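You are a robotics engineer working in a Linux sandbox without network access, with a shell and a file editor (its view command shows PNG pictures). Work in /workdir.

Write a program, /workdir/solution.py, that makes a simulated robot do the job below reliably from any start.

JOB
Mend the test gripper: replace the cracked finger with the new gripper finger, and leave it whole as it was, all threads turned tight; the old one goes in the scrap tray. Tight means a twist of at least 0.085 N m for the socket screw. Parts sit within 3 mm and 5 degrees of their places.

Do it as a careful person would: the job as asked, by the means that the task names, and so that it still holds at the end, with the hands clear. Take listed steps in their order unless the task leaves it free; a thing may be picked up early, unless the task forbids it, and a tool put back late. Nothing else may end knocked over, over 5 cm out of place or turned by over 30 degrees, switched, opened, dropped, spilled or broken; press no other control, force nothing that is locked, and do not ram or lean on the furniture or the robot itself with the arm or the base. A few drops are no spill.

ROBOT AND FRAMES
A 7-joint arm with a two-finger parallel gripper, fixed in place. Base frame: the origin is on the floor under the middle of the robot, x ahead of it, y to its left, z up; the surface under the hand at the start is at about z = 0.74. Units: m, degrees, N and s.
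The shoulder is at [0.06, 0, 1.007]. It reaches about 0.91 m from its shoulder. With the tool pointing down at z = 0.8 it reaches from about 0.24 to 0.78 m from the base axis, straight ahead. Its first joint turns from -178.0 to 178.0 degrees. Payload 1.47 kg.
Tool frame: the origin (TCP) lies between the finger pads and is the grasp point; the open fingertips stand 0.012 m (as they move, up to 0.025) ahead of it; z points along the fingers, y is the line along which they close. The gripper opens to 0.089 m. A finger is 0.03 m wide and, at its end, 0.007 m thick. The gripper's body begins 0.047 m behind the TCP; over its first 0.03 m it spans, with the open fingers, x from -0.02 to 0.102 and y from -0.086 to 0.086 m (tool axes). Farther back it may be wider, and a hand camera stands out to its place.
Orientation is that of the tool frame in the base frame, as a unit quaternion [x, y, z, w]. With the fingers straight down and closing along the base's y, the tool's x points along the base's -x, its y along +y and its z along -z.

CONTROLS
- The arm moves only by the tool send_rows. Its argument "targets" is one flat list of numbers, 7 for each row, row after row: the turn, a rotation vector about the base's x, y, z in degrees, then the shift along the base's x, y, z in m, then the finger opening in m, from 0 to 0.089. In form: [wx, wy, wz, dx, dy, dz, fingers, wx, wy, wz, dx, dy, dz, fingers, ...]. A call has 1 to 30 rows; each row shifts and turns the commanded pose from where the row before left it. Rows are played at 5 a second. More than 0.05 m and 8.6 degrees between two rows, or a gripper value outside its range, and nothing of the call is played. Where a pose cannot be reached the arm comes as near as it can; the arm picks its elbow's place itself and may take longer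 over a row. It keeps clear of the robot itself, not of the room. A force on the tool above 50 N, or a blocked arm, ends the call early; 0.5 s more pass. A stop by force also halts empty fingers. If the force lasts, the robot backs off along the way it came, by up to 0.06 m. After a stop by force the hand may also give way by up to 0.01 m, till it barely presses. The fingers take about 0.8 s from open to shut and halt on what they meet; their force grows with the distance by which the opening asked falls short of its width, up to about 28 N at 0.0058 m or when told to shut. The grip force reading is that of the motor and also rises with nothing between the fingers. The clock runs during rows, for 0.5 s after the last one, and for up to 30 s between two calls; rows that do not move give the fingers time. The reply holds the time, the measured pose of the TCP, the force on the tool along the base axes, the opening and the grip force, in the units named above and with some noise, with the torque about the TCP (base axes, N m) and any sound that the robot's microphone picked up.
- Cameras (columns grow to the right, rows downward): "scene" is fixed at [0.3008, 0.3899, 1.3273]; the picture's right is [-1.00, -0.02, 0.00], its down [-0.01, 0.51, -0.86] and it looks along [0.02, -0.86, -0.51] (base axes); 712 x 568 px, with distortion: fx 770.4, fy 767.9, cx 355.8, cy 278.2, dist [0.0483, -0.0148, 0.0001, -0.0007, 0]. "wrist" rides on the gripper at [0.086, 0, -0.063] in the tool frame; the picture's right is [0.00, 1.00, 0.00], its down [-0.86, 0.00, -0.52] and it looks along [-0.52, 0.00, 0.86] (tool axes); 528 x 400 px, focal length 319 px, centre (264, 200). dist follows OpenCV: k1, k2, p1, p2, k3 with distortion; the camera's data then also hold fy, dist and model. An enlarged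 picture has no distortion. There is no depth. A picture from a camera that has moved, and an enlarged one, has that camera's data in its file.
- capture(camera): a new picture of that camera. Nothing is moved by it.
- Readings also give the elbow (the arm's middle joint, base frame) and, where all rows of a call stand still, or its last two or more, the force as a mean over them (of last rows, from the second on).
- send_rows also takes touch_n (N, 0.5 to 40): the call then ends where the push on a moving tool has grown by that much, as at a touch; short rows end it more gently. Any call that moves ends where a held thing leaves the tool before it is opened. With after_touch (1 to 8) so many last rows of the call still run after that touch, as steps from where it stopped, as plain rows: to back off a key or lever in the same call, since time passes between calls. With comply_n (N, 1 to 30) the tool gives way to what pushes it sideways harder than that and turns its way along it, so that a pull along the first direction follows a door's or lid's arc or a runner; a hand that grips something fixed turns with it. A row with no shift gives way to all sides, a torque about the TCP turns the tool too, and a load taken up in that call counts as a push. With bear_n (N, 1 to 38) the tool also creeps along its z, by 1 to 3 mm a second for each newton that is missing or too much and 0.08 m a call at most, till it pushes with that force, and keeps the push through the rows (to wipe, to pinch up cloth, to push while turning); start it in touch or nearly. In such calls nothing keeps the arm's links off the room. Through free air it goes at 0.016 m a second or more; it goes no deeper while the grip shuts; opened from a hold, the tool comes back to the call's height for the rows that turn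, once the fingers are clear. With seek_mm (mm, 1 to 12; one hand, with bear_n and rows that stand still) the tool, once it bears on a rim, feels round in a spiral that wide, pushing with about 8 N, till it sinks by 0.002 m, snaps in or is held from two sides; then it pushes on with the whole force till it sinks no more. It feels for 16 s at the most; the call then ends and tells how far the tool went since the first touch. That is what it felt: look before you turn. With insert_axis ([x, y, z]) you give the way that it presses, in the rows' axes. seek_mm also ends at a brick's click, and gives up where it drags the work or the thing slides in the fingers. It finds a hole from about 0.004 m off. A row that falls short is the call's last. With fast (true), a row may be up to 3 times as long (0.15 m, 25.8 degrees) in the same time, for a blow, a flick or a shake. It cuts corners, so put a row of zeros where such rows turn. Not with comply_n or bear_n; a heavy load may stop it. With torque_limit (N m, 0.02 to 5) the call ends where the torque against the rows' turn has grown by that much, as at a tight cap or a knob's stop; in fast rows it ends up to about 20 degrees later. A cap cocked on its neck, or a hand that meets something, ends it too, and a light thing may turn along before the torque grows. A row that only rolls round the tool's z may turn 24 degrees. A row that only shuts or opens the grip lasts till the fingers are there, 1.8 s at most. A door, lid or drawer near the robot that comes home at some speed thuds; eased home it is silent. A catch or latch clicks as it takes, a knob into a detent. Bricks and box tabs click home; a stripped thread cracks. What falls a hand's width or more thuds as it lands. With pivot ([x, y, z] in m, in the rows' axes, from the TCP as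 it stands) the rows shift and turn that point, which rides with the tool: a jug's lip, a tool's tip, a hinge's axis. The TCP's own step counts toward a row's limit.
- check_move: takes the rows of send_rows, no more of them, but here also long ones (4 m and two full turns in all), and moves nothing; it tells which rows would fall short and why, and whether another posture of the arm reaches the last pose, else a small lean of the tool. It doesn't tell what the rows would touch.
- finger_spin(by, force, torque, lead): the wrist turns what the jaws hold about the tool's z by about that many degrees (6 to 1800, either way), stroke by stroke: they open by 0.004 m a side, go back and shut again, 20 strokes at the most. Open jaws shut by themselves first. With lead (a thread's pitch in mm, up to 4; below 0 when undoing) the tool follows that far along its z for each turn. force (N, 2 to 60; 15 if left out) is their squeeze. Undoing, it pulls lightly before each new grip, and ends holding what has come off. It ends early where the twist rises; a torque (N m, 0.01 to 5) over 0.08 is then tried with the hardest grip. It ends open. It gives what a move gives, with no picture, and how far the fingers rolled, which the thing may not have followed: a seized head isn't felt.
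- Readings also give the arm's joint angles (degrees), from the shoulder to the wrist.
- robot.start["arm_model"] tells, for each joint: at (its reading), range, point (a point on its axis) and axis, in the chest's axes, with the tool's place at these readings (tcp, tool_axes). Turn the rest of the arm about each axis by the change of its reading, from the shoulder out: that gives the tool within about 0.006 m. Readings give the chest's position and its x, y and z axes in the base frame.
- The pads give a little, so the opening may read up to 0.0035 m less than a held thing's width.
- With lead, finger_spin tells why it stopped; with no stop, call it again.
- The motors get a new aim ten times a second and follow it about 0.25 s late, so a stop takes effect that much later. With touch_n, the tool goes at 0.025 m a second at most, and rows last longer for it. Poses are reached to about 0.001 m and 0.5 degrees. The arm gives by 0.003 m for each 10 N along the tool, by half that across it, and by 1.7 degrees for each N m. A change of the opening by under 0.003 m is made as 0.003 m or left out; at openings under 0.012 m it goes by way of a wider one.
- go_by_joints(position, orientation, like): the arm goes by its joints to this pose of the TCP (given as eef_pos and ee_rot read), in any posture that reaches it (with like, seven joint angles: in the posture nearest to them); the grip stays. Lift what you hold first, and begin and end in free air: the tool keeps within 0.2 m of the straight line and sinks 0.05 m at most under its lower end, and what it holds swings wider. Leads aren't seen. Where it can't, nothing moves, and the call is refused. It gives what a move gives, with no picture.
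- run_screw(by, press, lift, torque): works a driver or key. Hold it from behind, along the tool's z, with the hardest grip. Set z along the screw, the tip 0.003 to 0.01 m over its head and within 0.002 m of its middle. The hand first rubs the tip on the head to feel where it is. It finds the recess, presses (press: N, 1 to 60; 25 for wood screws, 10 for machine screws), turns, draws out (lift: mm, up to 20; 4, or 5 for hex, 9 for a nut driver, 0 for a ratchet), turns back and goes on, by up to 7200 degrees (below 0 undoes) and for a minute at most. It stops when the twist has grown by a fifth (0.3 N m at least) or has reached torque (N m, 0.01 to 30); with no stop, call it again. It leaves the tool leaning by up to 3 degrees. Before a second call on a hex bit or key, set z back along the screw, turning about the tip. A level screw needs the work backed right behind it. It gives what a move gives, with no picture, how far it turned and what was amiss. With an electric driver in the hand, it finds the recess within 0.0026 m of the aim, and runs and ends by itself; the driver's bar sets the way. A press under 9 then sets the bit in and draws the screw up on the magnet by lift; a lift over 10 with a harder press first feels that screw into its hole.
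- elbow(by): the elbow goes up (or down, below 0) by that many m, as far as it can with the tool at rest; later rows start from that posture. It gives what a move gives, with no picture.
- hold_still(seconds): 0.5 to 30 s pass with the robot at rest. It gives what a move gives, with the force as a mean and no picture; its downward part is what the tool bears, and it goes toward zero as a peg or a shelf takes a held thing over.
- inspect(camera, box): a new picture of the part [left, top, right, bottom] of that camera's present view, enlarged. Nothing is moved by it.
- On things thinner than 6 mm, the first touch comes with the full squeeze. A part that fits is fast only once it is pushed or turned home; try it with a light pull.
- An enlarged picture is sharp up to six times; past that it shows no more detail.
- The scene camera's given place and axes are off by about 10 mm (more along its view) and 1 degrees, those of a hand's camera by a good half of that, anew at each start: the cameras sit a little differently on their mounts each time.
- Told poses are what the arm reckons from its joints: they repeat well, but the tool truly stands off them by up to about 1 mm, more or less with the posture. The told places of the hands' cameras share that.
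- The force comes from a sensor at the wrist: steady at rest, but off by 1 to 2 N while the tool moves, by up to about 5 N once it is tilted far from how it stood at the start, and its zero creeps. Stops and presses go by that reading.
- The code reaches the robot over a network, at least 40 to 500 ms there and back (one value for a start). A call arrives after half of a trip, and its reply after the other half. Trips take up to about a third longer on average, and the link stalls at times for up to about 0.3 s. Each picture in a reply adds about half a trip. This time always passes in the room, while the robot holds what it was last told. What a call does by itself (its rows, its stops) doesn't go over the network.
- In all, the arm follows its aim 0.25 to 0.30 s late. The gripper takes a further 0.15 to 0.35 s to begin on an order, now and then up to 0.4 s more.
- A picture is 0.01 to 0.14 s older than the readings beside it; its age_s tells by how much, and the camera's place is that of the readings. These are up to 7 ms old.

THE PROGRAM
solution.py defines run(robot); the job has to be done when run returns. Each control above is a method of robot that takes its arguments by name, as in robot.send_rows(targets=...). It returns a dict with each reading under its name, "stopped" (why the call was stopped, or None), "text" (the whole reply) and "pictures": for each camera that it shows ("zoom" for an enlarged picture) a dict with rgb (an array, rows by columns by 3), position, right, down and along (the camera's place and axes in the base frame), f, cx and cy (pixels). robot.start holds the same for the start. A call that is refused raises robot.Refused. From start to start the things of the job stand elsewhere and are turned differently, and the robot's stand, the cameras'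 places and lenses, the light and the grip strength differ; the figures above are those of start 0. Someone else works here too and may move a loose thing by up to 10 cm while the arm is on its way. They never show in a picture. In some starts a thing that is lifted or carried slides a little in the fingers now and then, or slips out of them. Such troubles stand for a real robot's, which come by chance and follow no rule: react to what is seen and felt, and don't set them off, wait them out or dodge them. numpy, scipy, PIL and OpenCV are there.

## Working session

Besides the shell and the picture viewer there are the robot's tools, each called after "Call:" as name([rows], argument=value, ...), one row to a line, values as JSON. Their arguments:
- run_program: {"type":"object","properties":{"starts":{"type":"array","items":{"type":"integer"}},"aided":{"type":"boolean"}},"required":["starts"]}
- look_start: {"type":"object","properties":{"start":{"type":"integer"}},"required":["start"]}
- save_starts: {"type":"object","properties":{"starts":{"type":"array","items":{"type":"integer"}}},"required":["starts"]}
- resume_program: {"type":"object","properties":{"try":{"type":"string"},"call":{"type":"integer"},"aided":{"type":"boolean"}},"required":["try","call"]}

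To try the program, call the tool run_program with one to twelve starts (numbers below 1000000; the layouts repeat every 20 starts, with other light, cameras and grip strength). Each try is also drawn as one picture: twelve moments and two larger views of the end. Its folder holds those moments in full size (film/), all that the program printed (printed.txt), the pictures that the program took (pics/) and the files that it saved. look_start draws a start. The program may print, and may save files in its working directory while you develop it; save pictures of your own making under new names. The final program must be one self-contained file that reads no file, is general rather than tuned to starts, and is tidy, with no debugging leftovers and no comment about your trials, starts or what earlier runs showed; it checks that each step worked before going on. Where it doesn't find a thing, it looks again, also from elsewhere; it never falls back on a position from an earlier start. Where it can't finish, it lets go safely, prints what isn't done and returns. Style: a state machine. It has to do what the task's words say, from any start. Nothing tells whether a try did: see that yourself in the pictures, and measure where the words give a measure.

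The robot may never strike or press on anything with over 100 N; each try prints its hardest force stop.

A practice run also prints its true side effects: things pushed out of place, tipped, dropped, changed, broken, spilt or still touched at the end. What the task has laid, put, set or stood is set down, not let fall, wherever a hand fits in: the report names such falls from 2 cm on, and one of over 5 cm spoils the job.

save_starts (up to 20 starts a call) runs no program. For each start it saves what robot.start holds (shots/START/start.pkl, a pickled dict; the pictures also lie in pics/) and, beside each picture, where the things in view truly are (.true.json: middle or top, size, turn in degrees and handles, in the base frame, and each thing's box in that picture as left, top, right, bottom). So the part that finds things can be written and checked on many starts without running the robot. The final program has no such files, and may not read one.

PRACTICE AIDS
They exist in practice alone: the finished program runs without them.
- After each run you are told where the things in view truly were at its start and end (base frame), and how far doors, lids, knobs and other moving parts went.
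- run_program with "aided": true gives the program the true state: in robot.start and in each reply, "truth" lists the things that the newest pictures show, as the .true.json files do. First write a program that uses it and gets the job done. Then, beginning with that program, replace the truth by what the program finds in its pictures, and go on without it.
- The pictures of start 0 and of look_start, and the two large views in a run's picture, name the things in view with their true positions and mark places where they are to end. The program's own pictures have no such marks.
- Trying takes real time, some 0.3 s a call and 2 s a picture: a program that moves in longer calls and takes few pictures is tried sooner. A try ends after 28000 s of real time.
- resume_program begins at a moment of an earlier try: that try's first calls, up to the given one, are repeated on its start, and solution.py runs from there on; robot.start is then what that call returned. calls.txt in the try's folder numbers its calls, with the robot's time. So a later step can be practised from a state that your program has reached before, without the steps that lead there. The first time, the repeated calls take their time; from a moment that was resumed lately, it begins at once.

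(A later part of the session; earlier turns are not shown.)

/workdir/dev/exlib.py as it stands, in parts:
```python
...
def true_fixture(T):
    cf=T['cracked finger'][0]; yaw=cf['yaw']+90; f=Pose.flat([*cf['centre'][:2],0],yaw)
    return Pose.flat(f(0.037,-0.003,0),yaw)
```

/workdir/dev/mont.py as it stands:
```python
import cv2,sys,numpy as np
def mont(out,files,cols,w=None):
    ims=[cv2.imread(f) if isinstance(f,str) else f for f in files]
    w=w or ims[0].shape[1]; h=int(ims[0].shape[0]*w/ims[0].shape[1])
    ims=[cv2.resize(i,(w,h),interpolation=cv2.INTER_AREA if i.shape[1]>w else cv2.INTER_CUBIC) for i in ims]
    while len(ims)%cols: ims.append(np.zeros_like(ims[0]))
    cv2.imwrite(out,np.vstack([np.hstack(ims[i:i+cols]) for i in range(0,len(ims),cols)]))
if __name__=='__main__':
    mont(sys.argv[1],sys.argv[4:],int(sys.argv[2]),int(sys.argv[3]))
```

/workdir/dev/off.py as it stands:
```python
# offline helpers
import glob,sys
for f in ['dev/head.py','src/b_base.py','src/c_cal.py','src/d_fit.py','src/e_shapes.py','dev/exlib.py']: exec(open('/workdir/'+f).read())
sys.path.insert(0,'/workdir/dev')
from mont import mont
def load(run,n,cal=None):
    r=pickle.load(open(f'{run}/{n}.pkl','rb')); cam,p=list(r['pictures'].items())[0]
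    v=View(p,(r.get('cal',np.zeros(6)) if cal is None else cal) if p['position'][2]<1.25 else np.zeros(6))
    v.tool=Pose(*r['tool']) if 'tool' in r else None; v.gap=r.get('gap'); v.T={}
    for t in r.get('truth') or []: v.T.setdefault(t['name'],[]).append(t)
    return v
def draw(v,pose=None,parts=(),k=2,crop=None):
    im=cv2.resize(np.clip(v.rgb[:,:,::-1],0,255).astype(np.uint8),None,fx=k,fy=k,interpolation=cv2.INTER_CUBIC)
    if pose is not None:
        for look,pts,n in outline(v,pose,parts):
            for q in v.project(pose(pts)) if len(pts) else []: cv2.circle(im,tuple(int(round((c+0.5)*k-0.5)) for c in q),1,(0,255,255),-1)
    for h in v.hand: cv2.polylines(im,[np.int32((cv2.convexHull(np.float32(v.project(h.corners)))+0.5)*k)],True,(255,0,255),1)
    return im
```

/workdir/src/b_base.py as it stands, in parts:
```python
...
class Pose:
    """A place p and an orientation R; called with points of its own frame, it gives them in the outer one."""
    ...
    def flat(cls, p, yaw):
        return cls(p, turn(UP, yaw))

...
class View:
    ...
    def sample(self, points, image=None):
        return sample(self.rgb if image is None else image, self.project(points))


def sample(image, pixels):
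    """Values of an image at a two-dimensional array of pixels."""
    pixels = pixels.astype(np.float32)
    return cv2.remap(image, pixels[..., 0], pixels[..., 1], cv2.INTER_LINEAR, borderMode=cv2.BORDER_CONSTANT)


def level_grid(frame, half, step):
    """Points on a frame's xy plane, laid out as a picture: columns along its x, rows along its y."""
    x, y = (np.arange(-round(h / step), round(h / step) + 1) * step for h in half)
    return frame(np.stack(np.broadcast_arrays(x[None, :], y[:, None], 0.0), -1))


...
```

Call:
run_program(starts=[2,3,8,13,16,17], aided=true)

```text
start 2: the program ran to its end; ended at 184 s after 98 calls; force stops 0; side effects: none; picture: runs/011_start2/film.png
truly, at the start (base frame, m): gripper finger middle [0.43, 0.16, 0.75], turned 113.0 degrees; socket screw middle [0.426, 0.336, 0.773], turned -45.0 degrees; socket screw middle [0.408, 0.317, 0.773], turned -45.0 degrees; cracked finger middle [0.389, 0.302, 0.778], turned -45.0 degrees; scrap top [0.258, 0.456, 0.744], turned -45.0 degrees; hex key middle [0.572, 0.228, 0.797], turned -14.0 degrees; tool block middle [0.548, 0.235, 0.756], turned -14.0 degrees; scrap tray middle [0.258, 0.456, 0.754], turned -45.0 degrees
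truly, at the end (base frame, m): gripper finger middle [0.43, 0.16, 0.75], turned 113.0 degrees; socket screw middle [0.426, 0.336, 0.774], turned -19.0 degrees; socket screw middle [0.408, 0.317, 0.778], turned -88.0 degrees; cracked finger middle [0.389, 0.303, 0.778], turned -46.0 degrees; scrap top [0.258, 0.456, 0.744], turned -45.0 degrees; hex key middle [0.348, 0.212, 0.753], turned -94.0 degrees; tool block middle [0.548, 0.235, 0.756], turned -14.0 degrees; scrap tray middle [0.258, 0.456, 0.754], turned -45.0 degrees; leaflet middle [0.618, 0.587, 0.873], turned -44.0 degrees; processor card middle [0.229, 0.651, 0.776], turned -45.0 degrees; plug-in relay middle [0.165, 0.596, 0.758], turned -45.0 degrees; plug-in relay middle [0.117, 0.548, 0.758], turned -45.0 degrees; card stand middle [0.231, 0.653, 0.748], turned -45.0 degrees; motor driver middle [0.039, 0.513, 0.753], turned -45.0 degrees
cal [-7.6 11.5  4.4 -2.4  0.4 -1.6] z 0.7923 worst 0.12
heads [ 3.0000e-02 -7.1000e-01  7.8409e+02] -0.05 0.98
g0 tip [ 0.6 -0.2 93. ] [ 0.5 -0.2 93.1] lean [-0.4 -0. ] 0.77
 in  [-0.7  0.8] d1.1>3.6 y-16z74t0 [-0.7, 0.3, 3.4]
 |0,0,0 g15.6 y-98z74t0F[-2,0,4] |0,0,1 g15.6 y-98z75t0F[-3,1,2] |0,0,1 g15.6 y-99z76t0F[-2,0,3] |0,0,1 g15.6 y-99z77t0F[-3,0,3] |0,0,1 g15.6 y-98z78t0F[0,1,2] |0,0,1 g15.6 y-89z78t0F[0,0,2] 2079
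 end [ 0.5  0.  -0.4] [-0.7  0.  92.6] [ 0.7 -0. ] 0
 out [-0.1, 0.0, -0.5] y-88z78t0 0
g1 tip [-1.3  1.7 92.7] [-1.   1.7 92.2] lean [ 1.  -0.2] 0.78
 in  [-0.5 -0.1] d0.1>1.4 y-45z73t0 [-0.5  0.7] d0.0>3.7 y-45z73t0 [2.2, -0.2, 3.4]
 |13,13,4 g15.6 y-156z74t0F[0,0,3] |6,70,90 g0.0 LOST

start 3: the program ran to its end; ended at 273 s after 133 calls; force stops 0; side effects: none; picture: runs/011_start3/film.png
truly, at the start (base frame, m): gripper finger middle [0.458, 0.197, 0.75], turned 26.0 degrees; socket screw middle [0.497, 0.407, 0.773], turned -45.0 degrees; socket screw middle [0.479, 0.388, 0.773], turned -45.0 degrees; cracked finger middle [0.46, 0.373, 0.778], turned -45.0 degrees; scrap top [0.329, 0.527, 0.744], turned -45.0 degrees; scrap tray middle [0.329, 0.527, 0.754], turned -45.0 degrees; hex key middle [0.648, 0.274, 0.797], turned -34.0 degrees; tool block middle [0.628, 0.29, 0.756], turned -34.0 degrees
truly, at the end (base frame, m): gripper finger middle [0.458, 0.197, 0.75], turned 26.0 degrees; socket screw middle [0.497, 0.406, 0.778], turned -91.0 degrees; socket screw middle [0.479, 0.388, 0.778], turned -99.0 degrees; cracked finger middle [0.46, 0.373, 0.778], turned -45.0 degrees; scrap top [0.329, 0.527, 0.744], turned -45.0 degrees; hex key middle [0.462, 0.407, 0.83], turned -73.0 degrees; tool block middle [0.628, 0.29, 0.756], turned -34.0 degrees; scrap tray middle [0.329, 0.527, 0.754], turned -45.0 degrees; leaflet middle [0.61, 0.662, 0.873], turned -42.0 degrees; plug-in relay middle [0.235, 0.667, 0.758], turned -45.0 degrees; plug-in relay middle [0.187, 0.619, 0.758], turned -45.0 degrees; processor card middle [0.3, 0.722, 0.776], turned -45.0 degrees; card stand middle [0.302, 0.723, 0.748], turned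 -45.0 degrees
cal [ 7.9  7.4 -2.3 -6.9  2.   6.1] z 0.7926 worst 0.28
heads [-5.9000e-01  2.0000e-01  7.8478e+02] 0.2 0.99
g0 tip [ 1.7 -0.1 92. ] [ 1.3 -0.  92.8] lean [-1.2 -0.1] 0.67
 in  [ 0.4 -0.7] d1.1>3.4 y-16z74t0 [-0.5, 2.3, 3.4]
 |0,0,0 g15.7 y-98z74t0F[-2,-2,4] |0,0,0 g15.7 y-98z75t0F[-2,-1,4] |0,0,0 g15.7 y-97z76t0F[-2,-1,4] |0,0,0 g15.7 y-98z77t0F[-1,-1,4] |0,0,0 g15.7 y-98z78t0F[0,-1,3] |0,0,1 g15.7 y-96z78t0F[-1,-1,3] 2080
 end [-4.   0.2  0.8] [-2.   0.3 93.8] [-1.2 -0. ] 0
 out [-0.1, 0.4, -0.7] y-92z78t0 1
g1 tip [-2.1  0.8 94.7] [-0.5  0.6 91.7] lean [-1.3 -0. ] 0.84
 in  [0.5 0.1] d1.0>3.7 y-15z74t0 [0.6, -1.0, 3.2]
 |1,1,0 g15.7 y-97z74t0F[0,0,2] |0,0,0 g15.7 y-98z75t0F[-2,0,3] |0,0,0 g15.7 y-98z76t0F[-2,0,2] |0,0,0 g15.7 y-98z77t0F[0,0,2] |0,0,1 g15.7 y-97z78t0F[0,0,3] |0,0,0 g15.7 y-95z78t0F[-1,0,4] 2080
 end [-3.7  0.4  2.2] [-2.8  0.4 95.2] [-0.6  0. ] 0
 out [0.1, 0.0, -0.7] y-91z78t0 0
g2 tip [-0.5 -0.  92. ] [-0.9  0.  92.7] lean [-0.5  0.1] 0.57
 in  [-0.2  0. ] d1.8>4.3 y-141z78t0 [-0.2, 0.2, 3.7]
 |15,19,30 g0.0 LOST

start 8: the program ran to its end; ended at 229 s after 133 calls; force stops 0; side effects: none; picture: runs/011_start8/film.png
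truly, at the start (base frame, m): gripper finger middle [0.373, -0.229, 0.75], turned -35.0 degrees; socket screw middle [0.489, -0.064, 0.773], turned -90.0 degrees; socket screw middle [0.463, -0.064, 0.773], turned -90.0 degrees; cracked finger middle [0.439, -0.061, 0.778], turned -90.0 degrees; scrap top [0.455, 0.14, 0.744], turned -90.0 degrees; hex key middle [0.499, -0.257, 0.797], turned -100.0 degrees; tool block middle [0.505, -0.232, 0.756], turned -100.0 degrees; scrap tray middle [0.455, 0.14, 0.754], turned -90.0 degrees
truly, at the end (base frame, m): gripper finger middle [0.373, -0.229, 0.75], turned -35.0 degrees; socket screw middle [0.489, -0.064, 0.778], turned -138.0 degrees; socket screw middle [0.463, -0.064, 0.778], turned -138.0 degrees; cracked finger middle [0.439, -0.062, 0.778], turned -90.0 degrees; scrap top [0.452, 0.149, 0.744], turned -92.0 degrees; hex key middle [0.452, 0.107, 0.778], turned 103.0 degrees; tool block middle [0.505, -0.233, 0.756], turned -101.0 degrees; scrap tray middle [0.452, 0.149, 0.754], turned -92.0 degrees; leaflet middle [0.779, -0.094, 0.873], turned -89.0 degrees; plug-in relay middle [0.488, 0.305, 0.758], turned -90.0 degrees; processor card middle [0.572, 0.298, 0.776], turned -90.0 degrees; card stand middle [0.575, 0.298, 0.748], turned -90.0 degrees
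cal [-7.5 -3.5 -8.6 -1.6 -0.6 12.8] z 0.7932 worst 0.14
heads [7.9000e-01 1.5000e-01 7.8421e+02] 0.5 1.0
g0 tip [-0.7 -0.5 95.5] [ 0.3 -0.5 93.6] lean [-1.   0.2] 0.89
 in  [-1.3 -0.1] d1.5>3.6 y-61z74t0 [-0.4, 0.7, 4.5]
 |0,0,0 g15.6 y-150z74t0F[0,-2,3] |0,0,1 g15.6 y-150z75t0F[0,0,3] |0,0,1 g15.6 y-149z76t0F[-1,-1,4] |0,0,0 g15.6 y-150z77t0F[0,0,2] |0,0,1 g15.6 y-149z78t0F[0,-1,2] |4,4,0 g15.6 y-147z78t0F[-1,0,4] 2073
 end [-0.8  0.3  0.5] [-0.8  0.4 93.5] [ 0. -0.] 0
 out [-0.5, 0.0, -0.9] y-139z78t0 0
g1 tip [-0.8 -0.3 94.3] [ 0.2 -0.3 92.5] lean [-0.3 -0.1] 0.78
 in  [0.5 0.3] d1.1>3.5 y-61z74t0 [-1.5, 0.1, 3.6]
 |0,0,0 g15.6 y-148z74t0F[-1,-2,3] |0,0,0 g15.6 y-149z75t0F[-1,-2,4] |0,0,0 g15.6 y-149z76t0F[-2,0,4] |0,0,0 g15.6 y-150z77t0F[-1,-1,3] |0,0,0 g15.6 y-149z78t0F[-1,-1,4] |0,0,0 g15.6 y-146z78t0F[-1,-1,4] 2074
 end [-0.6  0.7 -0.6] [-0.6  0.8 92.4] [-0.  -0.1] 0
 out [-0.5, -0.6, -0.6] y-138z78t0 0
g2 tip [-0.8  0.4 93.8] [ 0.2  0.4 92. ] lean [-0.3 -0.2] 0.84
 in  [ 0.  -0.4] d2.1>4.4 y170z78t0 [-2.2, -0.5, 4.2]
 |15,20,128 g0.0 LOST

start 13: the program ran to its end; ended at 373 s after 197 calls; force stops 0; side effects: gr key is still touched; picture: runs/011_start13/film.png
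truly, at the start (base frame, m): gripper finger middle [0.316, 0.329, 0.75], turned 6.0 degrees; socket screw middle [0.214, 0.489, 0.773], turned 0.0 degrees; socket screw middle [0.214, 0.463, 0.773], turned 0.0 degrees; cracked finger middle [0.212, 0.439, 0.778], turned 0.0 degrees; scrap top [0.01, 0.455, 0.744], turned 0.0 degrees; hex key middle [0.392, 0.576, 0.797], turned 5.0 degrees; tool block middle [0.366, 0.576, 0.756], turned 5.0 degrees
truly, at the end (base frame, m): gripper finger middle [0.316, 0.329, 0.75], turned 6.0 degrees; socket screw middle [0.214, 0.489, 0.777], turned -20.0 degrees; socket screw middle [0.214, 0.463, 0.773], turned 81.0 degrees; cracked finger middle [0.212, 0.439, 0.778], turned 0.0 degrees; scrap top [0.01, 0.455, 0.744], turned 0.0 degrees; hex key middle [0.216, 0.487, 0.843], turned -150.0 degrees; tool block middle [0.366, 0.576, 0.756], turned 4.0 degrees; scrap tray middle [0.01, 0.455, 0.754], turned 0.0 degrees; leaflet middle [0.27, 0.762, 0.873], turned -6.0 degrees; processor card middle [-0.148, 0.573, 0.776], turned 0.0 degrees
cal [-0.5 -7.8 -4.6  0.6  5.3  9.6] z 0.7924 worst 0.16
heads [-3.1000e-01  6.7000e-01  7.8429e+02] -0.05 1.0
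g0 tip [-0.8 -0.9 93.5] [-0.8 -0.9 93.6] lean [0.6 0. ] 0.77
 in  [ 0.4 -0.1] d-0.0>-0.2 y0z73t0 [-0.4  0.7] d2.3>3.3 y49z74t0 [2.1, -0.7, 4.2]
 |0,0,0 g15.7 y-69z74t0F[0,0,2] |0,0,1 g15.7 y-69z75t0F[1,0,3] |0,0,0 g15.7 y-69z76t0F[0,-1,5] |0,0,0 g15.7 y-69z77t0F[0,0,4] |0,0,0 g15.7 y-69z78t0F[0,0,3] |0,0,0 g15.7 y-65z78t0F[0,0,4] 2044
 end [0.9 0.3 0. ] [ 0.   0.4 93. ] [ 0.5 -0.1] 0
 out [0.2, 0.0, -0.2] y-58z78t0 0
g1 tip [ 0.2 -0.9 89.9] [-1.1 -0.9 92.4] lean [ 0.8 -0.1] 0.7
 in  [0.6 0.6] d0.9>3.9 y29z74t0 [0.1, -3.4, 4.8]
 |0,0,0 g15.7 y-69z74t0F[2,1,2] |0,0,0 g15.7 y-69z75t0F[1,-1,3] |0,0,0 g15.7 y-68z76t0F[1,0,3] |0,0,1 g15.7 y-68z77t0F[0,0,2] |0,0,1 g15.7 y-68z78t0F[0,-1,2] |0,0,1 g15.7 y-66z78t0F[0,-1,3] 2065
 end [0.4 0.3 0.7] [-1.4  0.3 93.7] [ 1.1 -0. ] 1
 out [-0.3, 0.2, -0.1] y-57z78t0 0
g2 tip [ 0.9 -0.9 90. ] [-0.5 -0.9 92.8] lean [ 0.8 -0.1] 0.67
 in  [ 0.1 -0.2] d0.8>4.4 y-91z78t0 [-1.6, -0.8, 4.5]
 |0,0,0 g15.7 y-28z77t0F[1,0,3] |0,0,0 g15.7 y-28z76t0F[0,0,3] |0,0,0 g15.7 y-29z75t0F[0,0,3] |0,0,0 g15.7 y-28z74t0F[0,0,3] |0,0,0 g15.7 y81z73t0F[0,0,1] STOP[-0.01, 0.0, 0.0, 0.0, 0.21] 1617
 end [-2.4 -0.3  2.5] [ 1.4 -0.  95.5] [-2.3 -0.2] 0
 out [-0.1, 0.2, -0.2] y81z73t0 0
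g3 tip [ 2.3 -0.3 93.8] [ 2.8 -0.3 92.9] lean [-1.8 -0.2] 0.74
 NOT in  [-0.4  0.1] d0.6>0.9 y-104z78t0 [0.2 0.1] d0.8>0.9 y-161z78t0 [ 0.5 -0.3] d0.9>1.0 y150z78t0 [-1.7 -1. ] d1.1>1.0 y96z77t0 [-1.   0.4] d1.3>1.3 y38z77t0 [-0.9 -1.4] d1.1>1.2 y-20z77t0

start 16: the program ran to its end; ended at 338 s after 177 calls; force stops 0; side effects: none; picture: runs/011_start16/film.png
truly, at the start (base frame, m): gripper finger middle [0.412, -0.358, 0.75], turned 2.0 degrees; socket screw middle [0.489, -0.164, 0.773], turned -90.0 degrees; socket screw middle [0.463, -0.164, 0.773], turned -90.0 degrees; cracked finger middle [0.439, -0.161, 0.778], turned -90.0 degrees; scrap top [0.455, 0.04, 0.744], turned -90.0 degrees; plug-in relay middle [0.42, 0.205, 0.758], turned -90.0 degrees; plug-in relay middle [0.488, 0.205, 0.758], turned -90.0 degrees; processor card middle [0.572, 0.198, 0.776], turned -90.0 degrees; motor driver middle [0.34, 0.235, 0.753], turned -90.0 degrees; motor driver middle [0.34, 0.305, 0.755], turned -90.0 degrees; scrap tray middle [0.455, 0.04, 0.754], turned -90.0 degrees; card stand middle [0.575, 0.198, 0.748], turned -90.0 degrees; motor driver middle [0.34, 0.375, 0.753], turned -90.0 degrees; motor driver middle [0.34, 0.445, 0.755], turned -90.0 degrees
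truly, at the end (base frame, m): gripper finger middle [0.412, -0.358, 0.75], turned 2.0 degrees; socket screw middle [0.489, -0.164, 0.778], turned 158.0 degrees; socket screw middle [0.463, -0.164, 0.773], turned -15.0 degrees; cracked finger middle [0.439, -0.162, 0.778], turned -90.0 degrees; scrap top [0.455, 0.04, 0.744], turned -90.0 degrees; hex key middle [0.423, -0.257, 0.748], turned 153.0 degrees; tool block middle [0.56, -0.327, 0.756], turned -94.0 degrees; scrap tray middle [0.455, 0.04, 0.754], turned -90.0 degrees; leaflet middle [0.765, -0.062, 0.873], turned -84.0 degrees; processor card middle [0.572, 0.198, 0.776], turned -90.0 degrees; plug-in relay middle [0.488, 0.205, 0.758], turned -90.0 degrees; plug-in relay middle [0.42, 0.205, 0.758], turned -90.0 degrees; card stand middle [0.575, 0.198, 0.748], turned -90.0 degrees
cal [-2.4 -0.6  1.  -2.9 -0.4 -5.2] z 0.7928 worst 0.41
heads [-7.600e-01  7.000e-02  7.844e+02] -0.43 0.77
g0 tip [ 1.8  0.1 93.4] [ 1.9  0.1 93.2] lean [-1.4  0.1] 0.77
 in  [ 0.2 -0.1] d1.1>3.6 y-61z74t0 [0.0, 0.2, 2.6]
 |0,0,0 g15.6 y-163z74t0F[0,1,5] |0,0,0 g15.6 y-163z75t0F[-1,2,5] |0,0,0 g15.6 y-163z76t0F[-1,0,3] |0,0,0 g15.6 y-163z77t0F[0,1,3] |0,0,0 g15.6 y-162z78t0F[-1,0,3] |4,4,4 g15.6 y-161z78t0F[-1,0,4] 2059
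 end [-8.6  0.8  1.5] [-1.3  0.7 94.2] [-4.5  0.1] 4
 out [-0.4, 0.0, -0.3] y-154z78t0 4
g1 tip [-1.9 -0.4 95. ] [-0.7 -0.4 92.9] lean [-4.7  0.2] 0.71
 in  [-0.3  0.5] d1.1>3.7 y-60z74t0 [-0.1, -1.1, 3.8]
 |1,1,1 g15.6 y-161z74t0F[-1,1,4] |0,0,0 g15.6 y-162z75t0F[0,0,3] |0,0,0 g15.6 y-162z76t0F[0,1,2] |0,0,0 g15.6 y-161z77t0F[0,0,3] |0,0,0 g15.6 y-161z78t0F[-1,0,3] |0,0,0 g15.6 y-159z78t0F[-1,0,4] 2061
 end [-1.8  0.8  0.9] [-1.   0.7 93.9] [-0.5  0.1] 0
 out [-0.3, -0.1, -0.2] y-153z78t0 0
g2 tip [-1.  -0.1 93.2] [-0.6 -0.1 92.6] lean [-0.3  0.1] 0.69
 in  [-0.1  0.1] d1.7>4.5 y177z78t0 [-1.5, 0.2, 4.1]
 |0,0,1 g15.6 y-122z77t0F[1,1,2] |0,0,0 g15.6 y-122z76t0F[0,0,3] |0,0,0 g15.6 y-121z75t0F[0,0,2] |0,0,0 g15.6 y-122z74t0F[-1,0,3] |0,0,0 g15.6 y-15z73t0F[0,0,0] STOP[0.0, 0.0, 0.0, 0.0, 0.28] 1624
 end [-3.5  0.8  3.9] [ 1.6  0.6 96.7] [-3.2  0.1] 0
 out [-0.6, -0.5, -0.5] y-15z73t0 0
g3 tip [ 6.1  0.5 90.8] [ 1.6  0.6 99.3] lean [-2.9  0.1] 0.54
 in  [0.3 0.1] d2.9>6.9 y158z78t0 [-0.8, -0.1, 3.4]
 |87,90,90 g0.0 LOST

start 17: the program ran to its end; ended at 61 s after 45 calls; force stops 0; side effects: none; picture: runs/011_start17/film.png
truly, at the start (base frame, m): gripper finger middle [0.38, -0.199, 0.75], turned -119.0 degrees; socket screw middle [0.539, -0.014, 0.773], turned -90.0 degrees; socket screw middle [0.513, -0.014, 0.773], turned -90.0 degrees; cracked finger middle [0.489, -0.011, 0.778], turned -90.0 degrees; scrap top [0.505, 0.19, 0.744], turned -90.0 degrees; hex key middle [0.624, -0.189, 0.797], turned -91.0 degrees; scrap tray middle [0.505, 0.19, 0.754], turned -90.0 degrees; tool block middle [0.626, -0.163, 0.756], turned -91.0 degrees
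truly, at the end (base frame, m): gripper finger middle [0.38, -0.199, 0.75], turned -119.0 degrees; socket screw middle [0.539, -0.014, 0.773], turned -90.0 degrees; socket screw middle [0.513, -0.014, 0.773], turned -90.0 degrees; cracked finger middle [0.489, -0.011, 0.778], turned -90.0 degrees; scrap top [0.505, 0.191, 0.744], turned -90.0 degrees; tool block middle [0.626, -0.164, 0.756], turned -91.0 degrees; scrap tray middle [0.505, 0.191, 0.754], turned -90.0 degrees; hex key middle [0.588, 0.243, 0.748], turned 163.0 degrees; leaflet middle [0.829, -0.002, 0.873], turned -85.0 degrees; plug-in relay middle [0.538, 0.355, 0.758], turned -90.0 degrees; plug-in relay middle [0.47, 0.355, 0.758], turned -90.0 degrees; processor card middle [0.622, 0.348, 0.776], turned -90.0 degrees; card stand middle [0.625, 0.348, 0.748], turned -90.0 degrees
cal [-18.7   3.3  -1.1   2.5  -3.1  13.9] z 0.7923 worst 0.35
heads [2.6000e-01 9.5000e-01 7.8324e+02] 0.55 0.88
g0 tip [ -9.1  -0.2 104.2] [-13.9  -0.3 112.4] lean [-4.1 -0.1] 0.61
 in  [-1.4  0.4] d2.2>18.3 y-90z73t0 [-0.1, 0.0, -0.2]
 |90,90,90 g0.0 LOST
```

```bash
cd /workdir; W=40 python3 dev/lg.py 011_start2 78 98 @key screw | cut -c1-290; echo; W=40 python3 dev/lg.py 011_start8 122 133 @key screw| cut -c1-290; echo;  W=40 python3 dev/lg.py 011_start16 122 133 @key screw| cut -c1-290
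```

```text
79 s1 t146.2 r1  p[416.0, 326.4, 880.2] y45 F[-0.4, -0.3, -0.3] T[0.02, -0.04, 0.0] g15.6 |socke [426, 336, 773] y-45 t0 |socke [408, 317, 778] y-88 t0 |hex k [0, 0, 41] y135 t1 
80 s1 t148.2 r7 touc=3 p[416.4, 326.3, 870.2] y45 F[-0.3, -0.2, 0.4] T[0.03, -0.02, 0.0] g15.6 |socke [426, 336, 773] y-45 t0 |socke [408, 317, 778] y-88 t0 |hex k [0, 0, 41] y135 t1 stopped in row 6: the force on the tool 
81 s1 t149.3 r1  p[415.9, 325.9, 883.7] y45 F[0.0, 0.1, -0.6] T[-0.01, 0.01, -0.01] g15.6 |socke [426, 336, 773] y-45 t0 |socke [408, 317, 778] y-88 t0 |hex k [1, 0, 42] y135 t1 
82 s1 t150.4 r1  p[425.5, 334.7, 879.5] y45 F[-0.3, -0.4, -0.9] T[0.06, -0.04, -0.01] g15.6 |socke [426, 336, 773] y-45 t0 |socke [408, 317, 778] y-88 t0 |hex k [1, 0, 42] y135 t1 
83 s1 t151.8 r3 bear=4 p[426.2, 335.4, 876.1] y45 F[-1.0, -1.0, 3.9] T[-0.04, 0.06, 0.0] g15.6 |socke [426, 336, 773] y-45 t0 |socke [408, 317, 778] y-88 t0 |hex k [1, 0, 41] y135 t1 
84 s1 t155.0 r12 bear=4 pivo=[0.001233088184522175, -0.0003792220848040135, -0.09220404351916023] p[427.2, 333.9, 874.8] y115 F[0.8, -0.8, 4.4] T[-0.04, -0.12, 0.01] g15.6 |socke [426, 336, 773] y-45 t0 |socke [408, 317, 778] y-88 t0 |hex k [0, 0, 41] y-155 t1 
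85 s1 t156.0 r1  p[425.9, 334.0, 878.9] y115 F[-0.3, 0.1, -0.1] T[-0.02, -0.05, -0.01] g15.6 |socke [426, 336, 773] y-45 t0 |socke [408, 317, 778] y-88 t0 |hex k [1, 0, 41] y-155 t1 
86 s1 t158.3 r7  p[425.0, 334.9, 878.2] y65 F[0.1, -0.1, -0.2] T[0.0, 0.02, 0.01] g15.6 |socke [426, 336, 773] y-45 t0 |socke [408, 317, 778] y-88 t0 |hex k [0, 0, 41] y155 t1 
87 s1 t159.7 r3 bear=4 p[425.4, 335.2, 876.2] y65 F[-1.2, -0.7, 3.7] T[-0.05, 0.02, 0.01] g15.6 |socke [426, 336, 773] y-45 t0 |socke [408, 317, 778] y-88 t0 |hex k [0, 0, 41] y155 t1 
88 s1 t162.9 r12 bear=4 pivo=[0.0011719858316904435, -3.3689870029983085e-05, -0.09220561409885289] p[426.8, 333.8, 872.5] y135 F[2.2, -0.2, 3.4] T[0.08, -0.24, -0.02] g15.6 |socke [426, 336, 773] y-45 t0 |socke [408, 317, 778] y-88 t0 |hex k [1, 0, 42] y-135 t1 
89 s1 t165.2 r1  p[426.7, 333.6, 873.0] y135 F[-0.4, -0.2, 0.1] T[0.04, -0.06, 0.0] g88.8 |socke [426, 336, 773] y-45 t0 |socke [408, 317, 778] y-88 t0 |hex k [2, 12, 43] y-135 t13 
90 s1 t166.2 r1  p[425.7, 334.3, 870.8] y135 F[-0.2, -0.5, 0.0] T[0.06, -0.02, -0.01] g88.8 |socke [426, 336, 773] y-45 t0 |socke [408, 317, 778] y-88 t0 |hex k [1, 13, 41] y-135 t13 
91 s1 t168.4 r7  p[426.2, 334.8, 871.3] y-26 F[-0.2, 0.0, 0.2] T[0.01, -0.03, -0.01] g88.8 |socke [426, 336, 773] y-45 t0 |socke [408, 317, 778] y-88 t0 |hex k [3, -12, 41] y-135 t13 
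92 s1 t169.4 r1  p[426.3, 335.2, 873.3] y-25 F[-0.2, -0.4, -0.3] T[0.07, -0.04, 0.0] g88.8 |socke [426, 336, 773] y-45 t0 |socke [408, 317, 778] y-88 t0 |hex k [3, -11, 43] y-135 t13 
93 s1 t171.5 r1  p[426.5, 334.8, 873.2] y-25 F[0.0, 0.7, 0.4] T[0.12, -0.12, -0.01] g15.6 |socke [426, 336, 773] y-33 t0 |socke [408, 317, 778] y-88 t0 |hex k [3, 0, 42] y-115 t4 
94 s1 t174.7 r10 bear=3 torq=0.3 p[426.5, 335.3, 873.9] y-147 F[-0.1, -0.4, 2.9] T[-0.04, -0.08, -0.02] g15.6 |socke [426, 336, 774] y-156 t0 |socke [408, 317, 778] y-88 t0 |hex k [3, 0, 42] y123 t4 
95 s1 t176.7 r1  p[426.4, 334.6, 873.0] y-148 F[-0.2, -0.2, 0.0] T[0.04, -0.03, -0.01] g88.8 |socke [426, 336, 774] y-156 t0 |socke [408, 317, 778] y-88 t0 |hex k [5, 1, 41] y118 t6 
96 s1 t180.5 r15  p[426.9, 334.5, 873.0] y-128 F[-0.1, -0.1, 0.3] T[0.02, -0.02, -0.01] g88.8 |socke [426, 336, 774] y-19 t0 |socke [408, 317, 778] y-88 t0 |hex k [13, -8, 43] y-110 t19 
97 s1 t181.5 r1  p[426.4, 334.7, 873.1] y-128 F[-0.3, 0.2, 0.2] T[-0.02, -0.04, -0.01] g88.8 |socke [426, 336, 774] y-19 t0 |socke [408, 317, 778] y-88 t0 |hex k [48, -39, 96] y-104 t70 
98 s1 t183.6 r1  p[426.4, 334.5, 873.2] y-128 F[-0.2, 0.0, 0.1] T[-0.01, -0.04, -0.02] g0.0 |socke [426, 336, 774] y-19 t0 |socke [408, 317, 778] y-88 t0 |hex k [145, -13, 120] y-94 t90 

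123 s2 t213.5 r1  p[477.9, -63.6, 881.9] y-0 F[-0.5, -0.7, -0.4] T[0.1, -0.07, -0.01] g15.6 |socke [489, -64, 778] y-138 t0 |socke [463, -64, 778] y-139 t0 |hex k [-1, -1, 41] y-90 t1 
124 s2 t215.5 r7 touc=3 p[478.6, -63.5, 870.0] y-0 F[-0.5, -0.1, 0.0] T[0.02, -0.03, -0.01] g15.6 |socke [489, -64, 778] y-138 t0 |socke [463, -64, 778] y-139 t0 |hex k [0, 0, 41] y-90 t1 stopped in row 7: the force on the tool 
125 s2 t216.3 r1  p[478.0, -63.6, 884.2] y-0 F[-0.3, -0.3, -1.1] T[0.05, -0.05, -0.01] g15.6 |socke [489, -64, 778] y-138 t0 |socke [463, -64, 778] y-139 t0 |hex k [-1, -1, 41] y-90 t1 
126 s2 t217.1 r1  p[464.2, -64.0, 884.2] y-0 F[-0.4, -0.7, -0.9] T[0.09, -0.06, -0.01] g15.6 |socke [489, -64, 778] y-138 t0 |socke [463, -64, 778] y-139 t0 |hex k [0, -1, 41] y-90 t1 
127 s2 t218.3 r3 bear=4 p[463.9, -64.2, 878.9] y-0 F[0.1, -0.5, 0.7] T[0.06, -0.04, -0.01] g15.6 |socke [489, -64, 778] y-138 t0 |socke [463, -64, 778] y-136 t0 |hex k [-1, 0, 41] y-90 t1 
128 s2 t221.3 r12 bear=4 pivo=[-0.0003754269191248993, -0.00023628025539419742, -0.09199999999999998] p[464.1, -64.3, 876.6] y-71 F[-2.2, -0.5, 4.2] T[0.09, 0.0, 0.0] g15.6 |socke [489, -64, 778] y-138 t0 |socke [463, -64, 778] y170 t0 |hex k [0, 0, 41] y-161 t1 
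129 s2 t223.5 r1  p[463.9, -64.2, 876.5] y-71 F[-0.5, -0.8, -0.4] T[0.12, -0.08, -0.01] g88.5 |socke [489, -64, 778] y-138 t0 |socke [463, -64, 778] y170 t0 |hex k [9, -8, 41] y-159 t15 
130 s2 t224.3 r1  p[463.9, -64.3, 876.5] y-70 F[-0.3, -0.6, -0.2] T[0.09, -0.06, -0.01] g88.5 |socke [489, -64, 778] y-138 t0 |socke [463, -64, 778] y170 t0 |hex k [10, -7, 41] y-159 t15 
131 s2 t226.5 r7  p[463.6, -63.8, 876.6] y90 F[-0.5, -0.5, -0.3] T[0.06, -0.09, -0.02] g88.5 |socke [489, -64, 778] y-138 t0 |socke [463, -64, 778] y-144 t0 |hex k [15, 9, 43] y-113 t21 
132 s2 t227.3 r1  p[463.3, -64.2, 877.6] y90 F[-0.3, -0.3, -0.4] T[0.04, -0.04, -0.01] g88.5 |socke [489, -64, 778] y-138 t0 |socke [463, -64, 778] y-144 t0 |hex k [14, 9, 44] y-114 t20 
133 s2 t229.1 r1  p[464.0, -64.0, 877.8] y90 F[-0.5, -0.5, -0.1] T[0.07, -0.08, -0.01] g0.0 |socke [489, -64, 778] y-138 t0 |socke [463, -64, 778] y-138 t0 |hex k [171, -12, 100] y103 t128 heard: thud, thud

123 s2 t237.7 r1  p[476.3, -164.2, 880.7] y-0 F[-0.3, -0.1, -0.4] T[0.01, -0.06, 0.01] g15.6 |socke [489, -164, 778] y-153 t0 |socke [463, -164, 778] y-154 t0 |hex k [0, 0, 42] y-90 t0 
124 s2 t239.7 r7 touc=3 p[477.2, -164.1, 870.6] y-0 F[-0.3, -0.2, 0.6] T[0.05, 0.02, 0.0] g15.6 |socke [489, -164, 778] y-153 t0 |socke [463, -164, 778] y-154 t0 |hex k [0, 0, 42] y-90 t0 stopped in row 7: the force on the tool 
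125 s2 t240.7 r1  p[477.1, -164.3, 884.3] y-0 F[0.0, -0.2, -0.5] T[0.02, -0.01, 0.01] g15.6 |socke [489, -164, 778] y-153 t0 |socke [463, -164, 778] y-154 t0 |hex k [0, 0, 41] y-90 t0 
126 s2 t241.7 r1  p[463.1, -163.4, 884.4] y0 F[-0.1, -0.4, -0.3] T[0.05, -0.02, 0.01] g15.6 |socke [489, -164, 778] y-153 t0 |socke [463, -164, 778] y-154 t0 |hex k [0, 0, 41] y-90 t0 
127 s2 t243.1 r3 bear=4 p[463.4, -163.5, 879.9] y0 F[-0.5, -0.2, 0.4] T[0.03, -0.05, 0.01] g15.6 |socke [489, -164, 778] y-153 t0 |socke [463, -164, 778] y-156 t0 |hex k [0, 0, 42] y-90 t0 
128 s2 t246.3 r12 bear=4 pivo=[-0.0010017975418574545, -0.00042363136973345555, -0.09260682155125163] p[463.6, -164.1, 877.1] y-70 F[-1.5, 0.2, 4.1] T[0.02, 0.1, 0.01] g15.6 |socke [489, -164, 778] y-153 t0 |socke [463, -164, 778] y177 t0 |hex k [0, 0, 41] y-160 t0 
129 s2 t248.4 r1  p[463.5, -164.0, 877.1] y-70 F[-0.2, 0.0, 0.0] T[-0.01, -0.02, 0.01] g88.9 |socke [489, -164, 778] y-153 t0 |socke [463, -164, 778] y177 t0 |hex k [0, 0, 41] y-160 t0 
130 s2 t249.4 r1  p[461.8, -164.3, 876.1] y-70 F[-0.2, -0.3, -0.1] T[0.03, -0.04, 0.01] g88.9 |socke [489, -164, 778] y-153 t0 |socke [463, -164, 778] y177 t0 |hex k [0, -1, 40] y-160 t0 
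131 s2 t251.6 r7  p[461.4, -164.3, 876.3] y90 F[0.0, -0.1, 0.0] T[0.02, -0.01, 0.0] g88.9 |socke [489, -164, 778] y-153 t0 |socke [463, -164, 778] y177 t0 |hex k [0, 2, 40] y-160 t0 
132 s2 t252.6 r1  p[461.5, -164.2, 877.5] y90 F[-0.2, -0.2, 0.1] T[0.03, -0.03, 0.0] g88.9 |socke [489, -164, 778] y-153 t0 |socke [463, -164, 778] y177 t0 |hex k [0, 2, 41] y-160 t0 
133 s2 t254.6 r1  p[461.6, -164.2, 877.5] y90 F[0.1, -0.2, 0.2] T[0.03, -0.07, 0.0] g15.6 |socke [489, -164, 778] y-153 t0 |socke [463, -164, 778] y158 t0 |hex k [0, 0, 41] y180 t1 
```

```bash
cd /workdir
cat > dev/t8.py <<'E'
exec(open('/workdir/dev/off.py').read())
import json
for run in sorted(glob.glob('/workdir/runs/0*/survey.pkl')):
    run=run[:-11]
    try: v=load(run,'survey'); F=true_fixture(v.T)
    except Exception as e: continue
    if run.split('/')[-1][:3] in('009','011'): continue
    def col(P,h=0.003):
        c=np.median(v.sample(level_grid(P,(h,h),0.001)).reshape(-1,3),0); l=np.log(c+12); return f"{l[0]-l[1]:5.2f},{l[2]-l[1]:5.2f},{l[1]:3.1f}"
    at=lambda *p:Pose(F(*p),F.R)
    s=f"{run[-10:]:10s} bench {col(at(-0.13,0.12,0.74),0.01)} plate {col(at(0.11,-0.022,0.746))} body {col(at(0.068,0.03,0.792))} tray {col(at(-0.02,0.2,0.744),0.01)}"
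    if 'tool block' in v.T: s+=' blk '+col(Pose(np.array(v.T['tool block'][0]['centre'])+[0,0,0.016],F.R))
    t=v.T['gripper finger'][0]; P=Pose.flat([*t['centre'][:2],0.74],t['yaw']+90); P=Pose(P(0.037,-0.003,0),P.R)
    s+=' fin '+col(Pose(P(-0.04,0,0.02),P.R))
    g=np.log(v.sample(level_grid(Pose(P(-0.08,0.012,0.018),P.R),(0.02,0.015),0.001)).reshape(-1,3)+12); l=g[np.argsort(g[:,2]-g[:,0])[-40]]; s+=f" pad {l[0]-l[1]:5.2f},{l[2]-l[1]:5.2f},{l[1]:3.1f}"
    print(s)
m=pickle.load(open('/workdir/shots/0/start.pkl','rb')); print(m.keys()); print(m['arm_model']); print({k:(v.keys()) for k,v in m['pictures'].items()})
E
python3 dev/t8.py
```

```text
006_start1 bench -0.17,-0.08,5.3 plate -0.05, 0.00,5.2 body -0.06, 0.07,4.7 tray  0.72,-0.05,4.6 blk  0.01,-0.11,5.3 fin -0.02,-0.11,5.0 pad -0.69, 0.54,3.8
06_start12 bench -0.10,-0.11,5.2 plate  0.02,-0.03,5.1 body  0.03,-0.04,4.2 tray  0.75,-0.08,4.6 blk  0.07,-0.13,5.2 fin  0.03,-0.06,5.3 pad -0.36, 0.36,4.8
006_start4 bench -0.10,-0.14,5.1 plate  0.01,-0.07,4.9 body  0.02,-0.09,5.1 tray  0.75,-0.11,4.5 blk  0.06,-0.17,5.2 fin -0.10,-0.18,4.4 pad -0.59, 0.46,4.2
006_start8 bench -0.13,-0.10,5.3 plate -0.01,-0.02,5.2 body -0.01, 0.02,4.7 tray  0.74,-0.07,4.7 blk  0.03,-0.12,5.4 fin  0.01,-0.11,5.0 pad -0.44, 0.45,4.6
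07_start17 bench -0.13,-0.12,5.3 plate -0.01,-0.03,5.2 body -0.01, 0.03,4.7 tray  0.76,-0.09,4.7 blk  0.04,-0.14,5.4 fin -0.04,-0.11,4.0 pad -0.61, 0.48,4.2
07_start23 bench -0.06,-0.21,5.2 plate  0.08,-0.13,5.2 body  0.12,-0.09,4.3 tray  0.82,-0.17,4.6 blk  0.10,-0.23,5.4 fin  0.07,-0.21,4.9 pad -0.32, 0.28,4.5
07_start26 bench -0.12,-0.09,5.0 plate  0.01, 0.00,5.1 body  0.02, 0.05,4.6 tray  0.85,-0.06,4.4 blk  0.06,-0.12,5.0 fin  0.04,-0.10,4.7 pad -0.56, 0.52,3.9
07_start29 bench -0.10,-0.14,5.2 plate  0.02,-0.05,5.2 body  0.03, 0.00,4.7 tray  0.80,-0.11,4.6 blk  0.07,-0.15,5.4 fin  0.05,-0.15,4.9 pad -0.49, 0.44,4.4
07_start30 bench -0.11,-0.11,5.2 plate  0.02,-0.03,5.1 body  0.02, 0.02,4.3 tray  0.78,-0.08,4.6 blk  0.06,-0.13,5.4 fin  0.05,-0.13,4.9 pad -0.47, 0.43,4.5
07_start33 bench -0.11,-0.07,5.2 plate  0.01, 0.01,5.2 body  0.01, 0.07,4.7 tray  0.79,-0.04,4.6 blk  0.06,-0.08,5.4 fin  0.05,-0.08,5.0 pad -0.50, 0.52,4.5
07_start35 bench -0.11,-0.15,5.1 plate  0.02,-0.07,5.0 body  0.03,-0.04,4.0 tray  0.78,-0.12,4.5 blk  0.07,-0.18,5.2 fin  0.05,-0.17,4.9 pad -0.60, 0.46,4.1
07_start36 bench -0.08,-0.11,5.1 plate  0.05,-0.02,4.9 body  0.05, 0.03,4.5 tray  0.73,-0.06,4.6 blk  0.09,-0.12,5.3 fin  0.08,-0.11,5.0 pad -0.09, 0.00,4.4
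07_start39 bench -0.10,-0.13,5.2 plate  0.02,-0.05,5.1 body  0.02, 0.01,4.6 tray  0.77,-0.10,4.6 blk  0.07,-0.15,5.3 fin  0.05,-0.14,5.0 pad -0.43, 0.42,4.5
007_start4 bench -0.10,-0.14,5.1 plate  0.01,-0.07,4.9 body  0.04,-0.11,5.2 tray  0.75,-0.11,4.5 blk  0.06,-0.17,5.2 fin -0.10,-0.18,4.4 pad -0.61, 0.44,4.0
008_start0 bench -0.13,-0.06,5.2 plate -0.02, 0.03,5.0 body -0.02, 0.09,4.4 tray  0.71,-0.01,4.6 blk  0.03,-0.08,5.3 fin  0.00,-0.04,5.0 pad -0.45, 0.49,4.5
08_start13 bench -0.10,-0.16,5.2 plate  0.02,-0.09,5.0 body  0.02,-0.03,4.4 tray  0.71,-0.13,4.7 blk  0.07,-0.18,5.4 fin  0.06,-0.17,4.9 pad -0.48, 0.42,4.5
08_start16 bench  0.04,-0.19,4.0 plate  0.07,-0.09,5.2 body  0.08,-0.04,4.6 tray  0.79,-0.14,4.7 blk  0.11,-0.19,5.4 fin  0.09,-0.19,5.1 pad -0.27, 0.33,4.7
08_start18 bench -0.06,-0.21,5.3 plate  0.06,-0.12,5.1 body  0.06,-0.08,4.5 tray  0.81,-0.18,4.7 blk  0.10,-0.23,5.4 fin  0.07,-0.22,4.9 pad -0.48, 0.38,4.3
008_start2 bench -0.10,-0.17,5.0 plate  0.01,-0.09,5.0 body  0.02,-0.01,4.3 tray  0.74,-0.13,4.5 blk  0.07,-0.18,5.3 fin  0.05,-0.18,4.8 pad -0.38, 0.40,4.4
008_start8 bench -0.13,-0.10,5.3 plate -0.01,-0.03,5.2 body -0.00, 0.03,4.6 tray  0.74,-0.07,4.7 blk  0.03,-0.12,5.4 fin  0.01,-0.12,5.0 pad -0.48, 0.45,4.6
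010_start0 bench -0.13,-0.06,5.2 plate -0.02, 0.03,5.0 body -0.02, 0.10,4.4 tray  0.71,-0.01,4.6 blk  0.03,-0.08,5.3 fin  0.01,-0.03,5.0 pad -0.45, 0.50,4.5
10_start13 bench -0.10,-0.16,5.2 plate  0.02,-0.09,5.0 body  0.02,-0.03,4.4 tray  0.71,-0.13,4.7 blk  0.07,-0.18,5.4 fin  0.06,-0.17,4.9 pad -0.48, 0.42,4.5
10_start16 bench  0.04,-0.19,4.0 plate  0.07,-0.09,5.2 body  0.08,-0.04,4.6 tray  0.79,-0.14,4.7 blk  0.11,-0.19,5.4 fin  0.09,-0.19,5.1 pad -0.27, 0.33,4.7
10_start17 bench -0.13,-0.12,5.3 plate -0.01,-0.03,5.2 body -0.02, 0.02,4.6 tray  0.75,-0.08,4.7 blk  0.04,-0.14,5.4 fin  0.03,-0.13,5.0 pad -0.61, 0.48,4.2
010_start3 bench -0.10,-0.17,4.2 plate  0.01,-0.04,5.2 body  0.02, 0.01,4.6 tray  0.80,-0.09,4.6 blk  0.05,-0.14,5.4 fin  0.03,-0.12,4.8 pad -0.42, 0.41,4.4
010_start8 bench -0.13,-0.10,5.3 plate -0.01,-0.03,5.2 body -0.00, 0.03,4.6 tray  0.74,-0.07,4.7 blk  0.03,-0.12,5.4 fin  0.01,-0.12,5.0 pad -0.48, 0.45,4.6
dict_keys(['stopped', 'text', 't', 'eef_pos', 'ee_rot', 'ft_force', 'wrist_torque', 'finger_gap', 'grip_force', 'joint angles', 'elbow', 'chest position', 'chest axes', 'pictures', 'arm_model'])
{'at': [-50.33, -14.54, -1.42, 112.49, -0.36, 82.03, 128.34], 'range': [[-175.0, 175.0], [-116.0, 118.0], [-175.0, 175.0], [-3.0, 181.0], [-175.0, 175.0], [-95.0, 178.0], [-175.0, 175.0]], 'point': [[0.06, 0.0, 0.0], [0.06, 0.0, 0.0], [0.013, 0.0566, 0.2836], [0.0445, 0.0167, 0.2968], [0.2612, -0.2581, 0.3262], [0.2612, -0.2581, 0.3262], [0.3083, -0.3177, 0.2292]], 'axis': [[0.0, 0.0, 1.0], [0.7697, 0.6384, 0.0], [-0.1603, 0.1933, 0.968], [0.7848, 0.6197, 0.0062], [0.6144, -0.7768, -0.1383], [0.7843, 0.6204, 0.0], [0.0002, -0.0003, -1.0]], 'slides': [False, False, False, False, False, False, False], 'tcp': [0.3084, -0.3177, 0.0794], 'tool_axes': [[-1.0, -0.0001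, -0.0002], [-0.0001, 1.0, -0.0003], [0.0002, -0.0003, -1.0]]}
{'scene': dict_keys(['position', 'right', 'down', 'along', 'f', 'cx', 'cy', 'fy', 'dist', 'model', 'age_s', 'rgb']), 'wrist': dict_keys(['position', 'right', 'down', 'along', 'f', 'cx', 'cy', 'age_s', 'rgb'])}
```

```bash
cd /workdir; cat > dev/t9.py <<'E'
exec(open('/workdir/dev/off.py').read())
ims=[]
for s in (1,4,6,9,10,12,14,16,19,5):
    m=pickle.load(open(f'/workdir/shots/{s}/start.pkl','rb'))
    for c in('scene','wrist'): ims.append(cv2.resize(m['pictures'][c]['rgb'][:,:,::-1],(400,310),interpolation=cv2.INTER_AREA))
mont('/workdir/dev/m.png',ims,4,400)
E
python3 dev/t9.py
```

```text
(no output)
```

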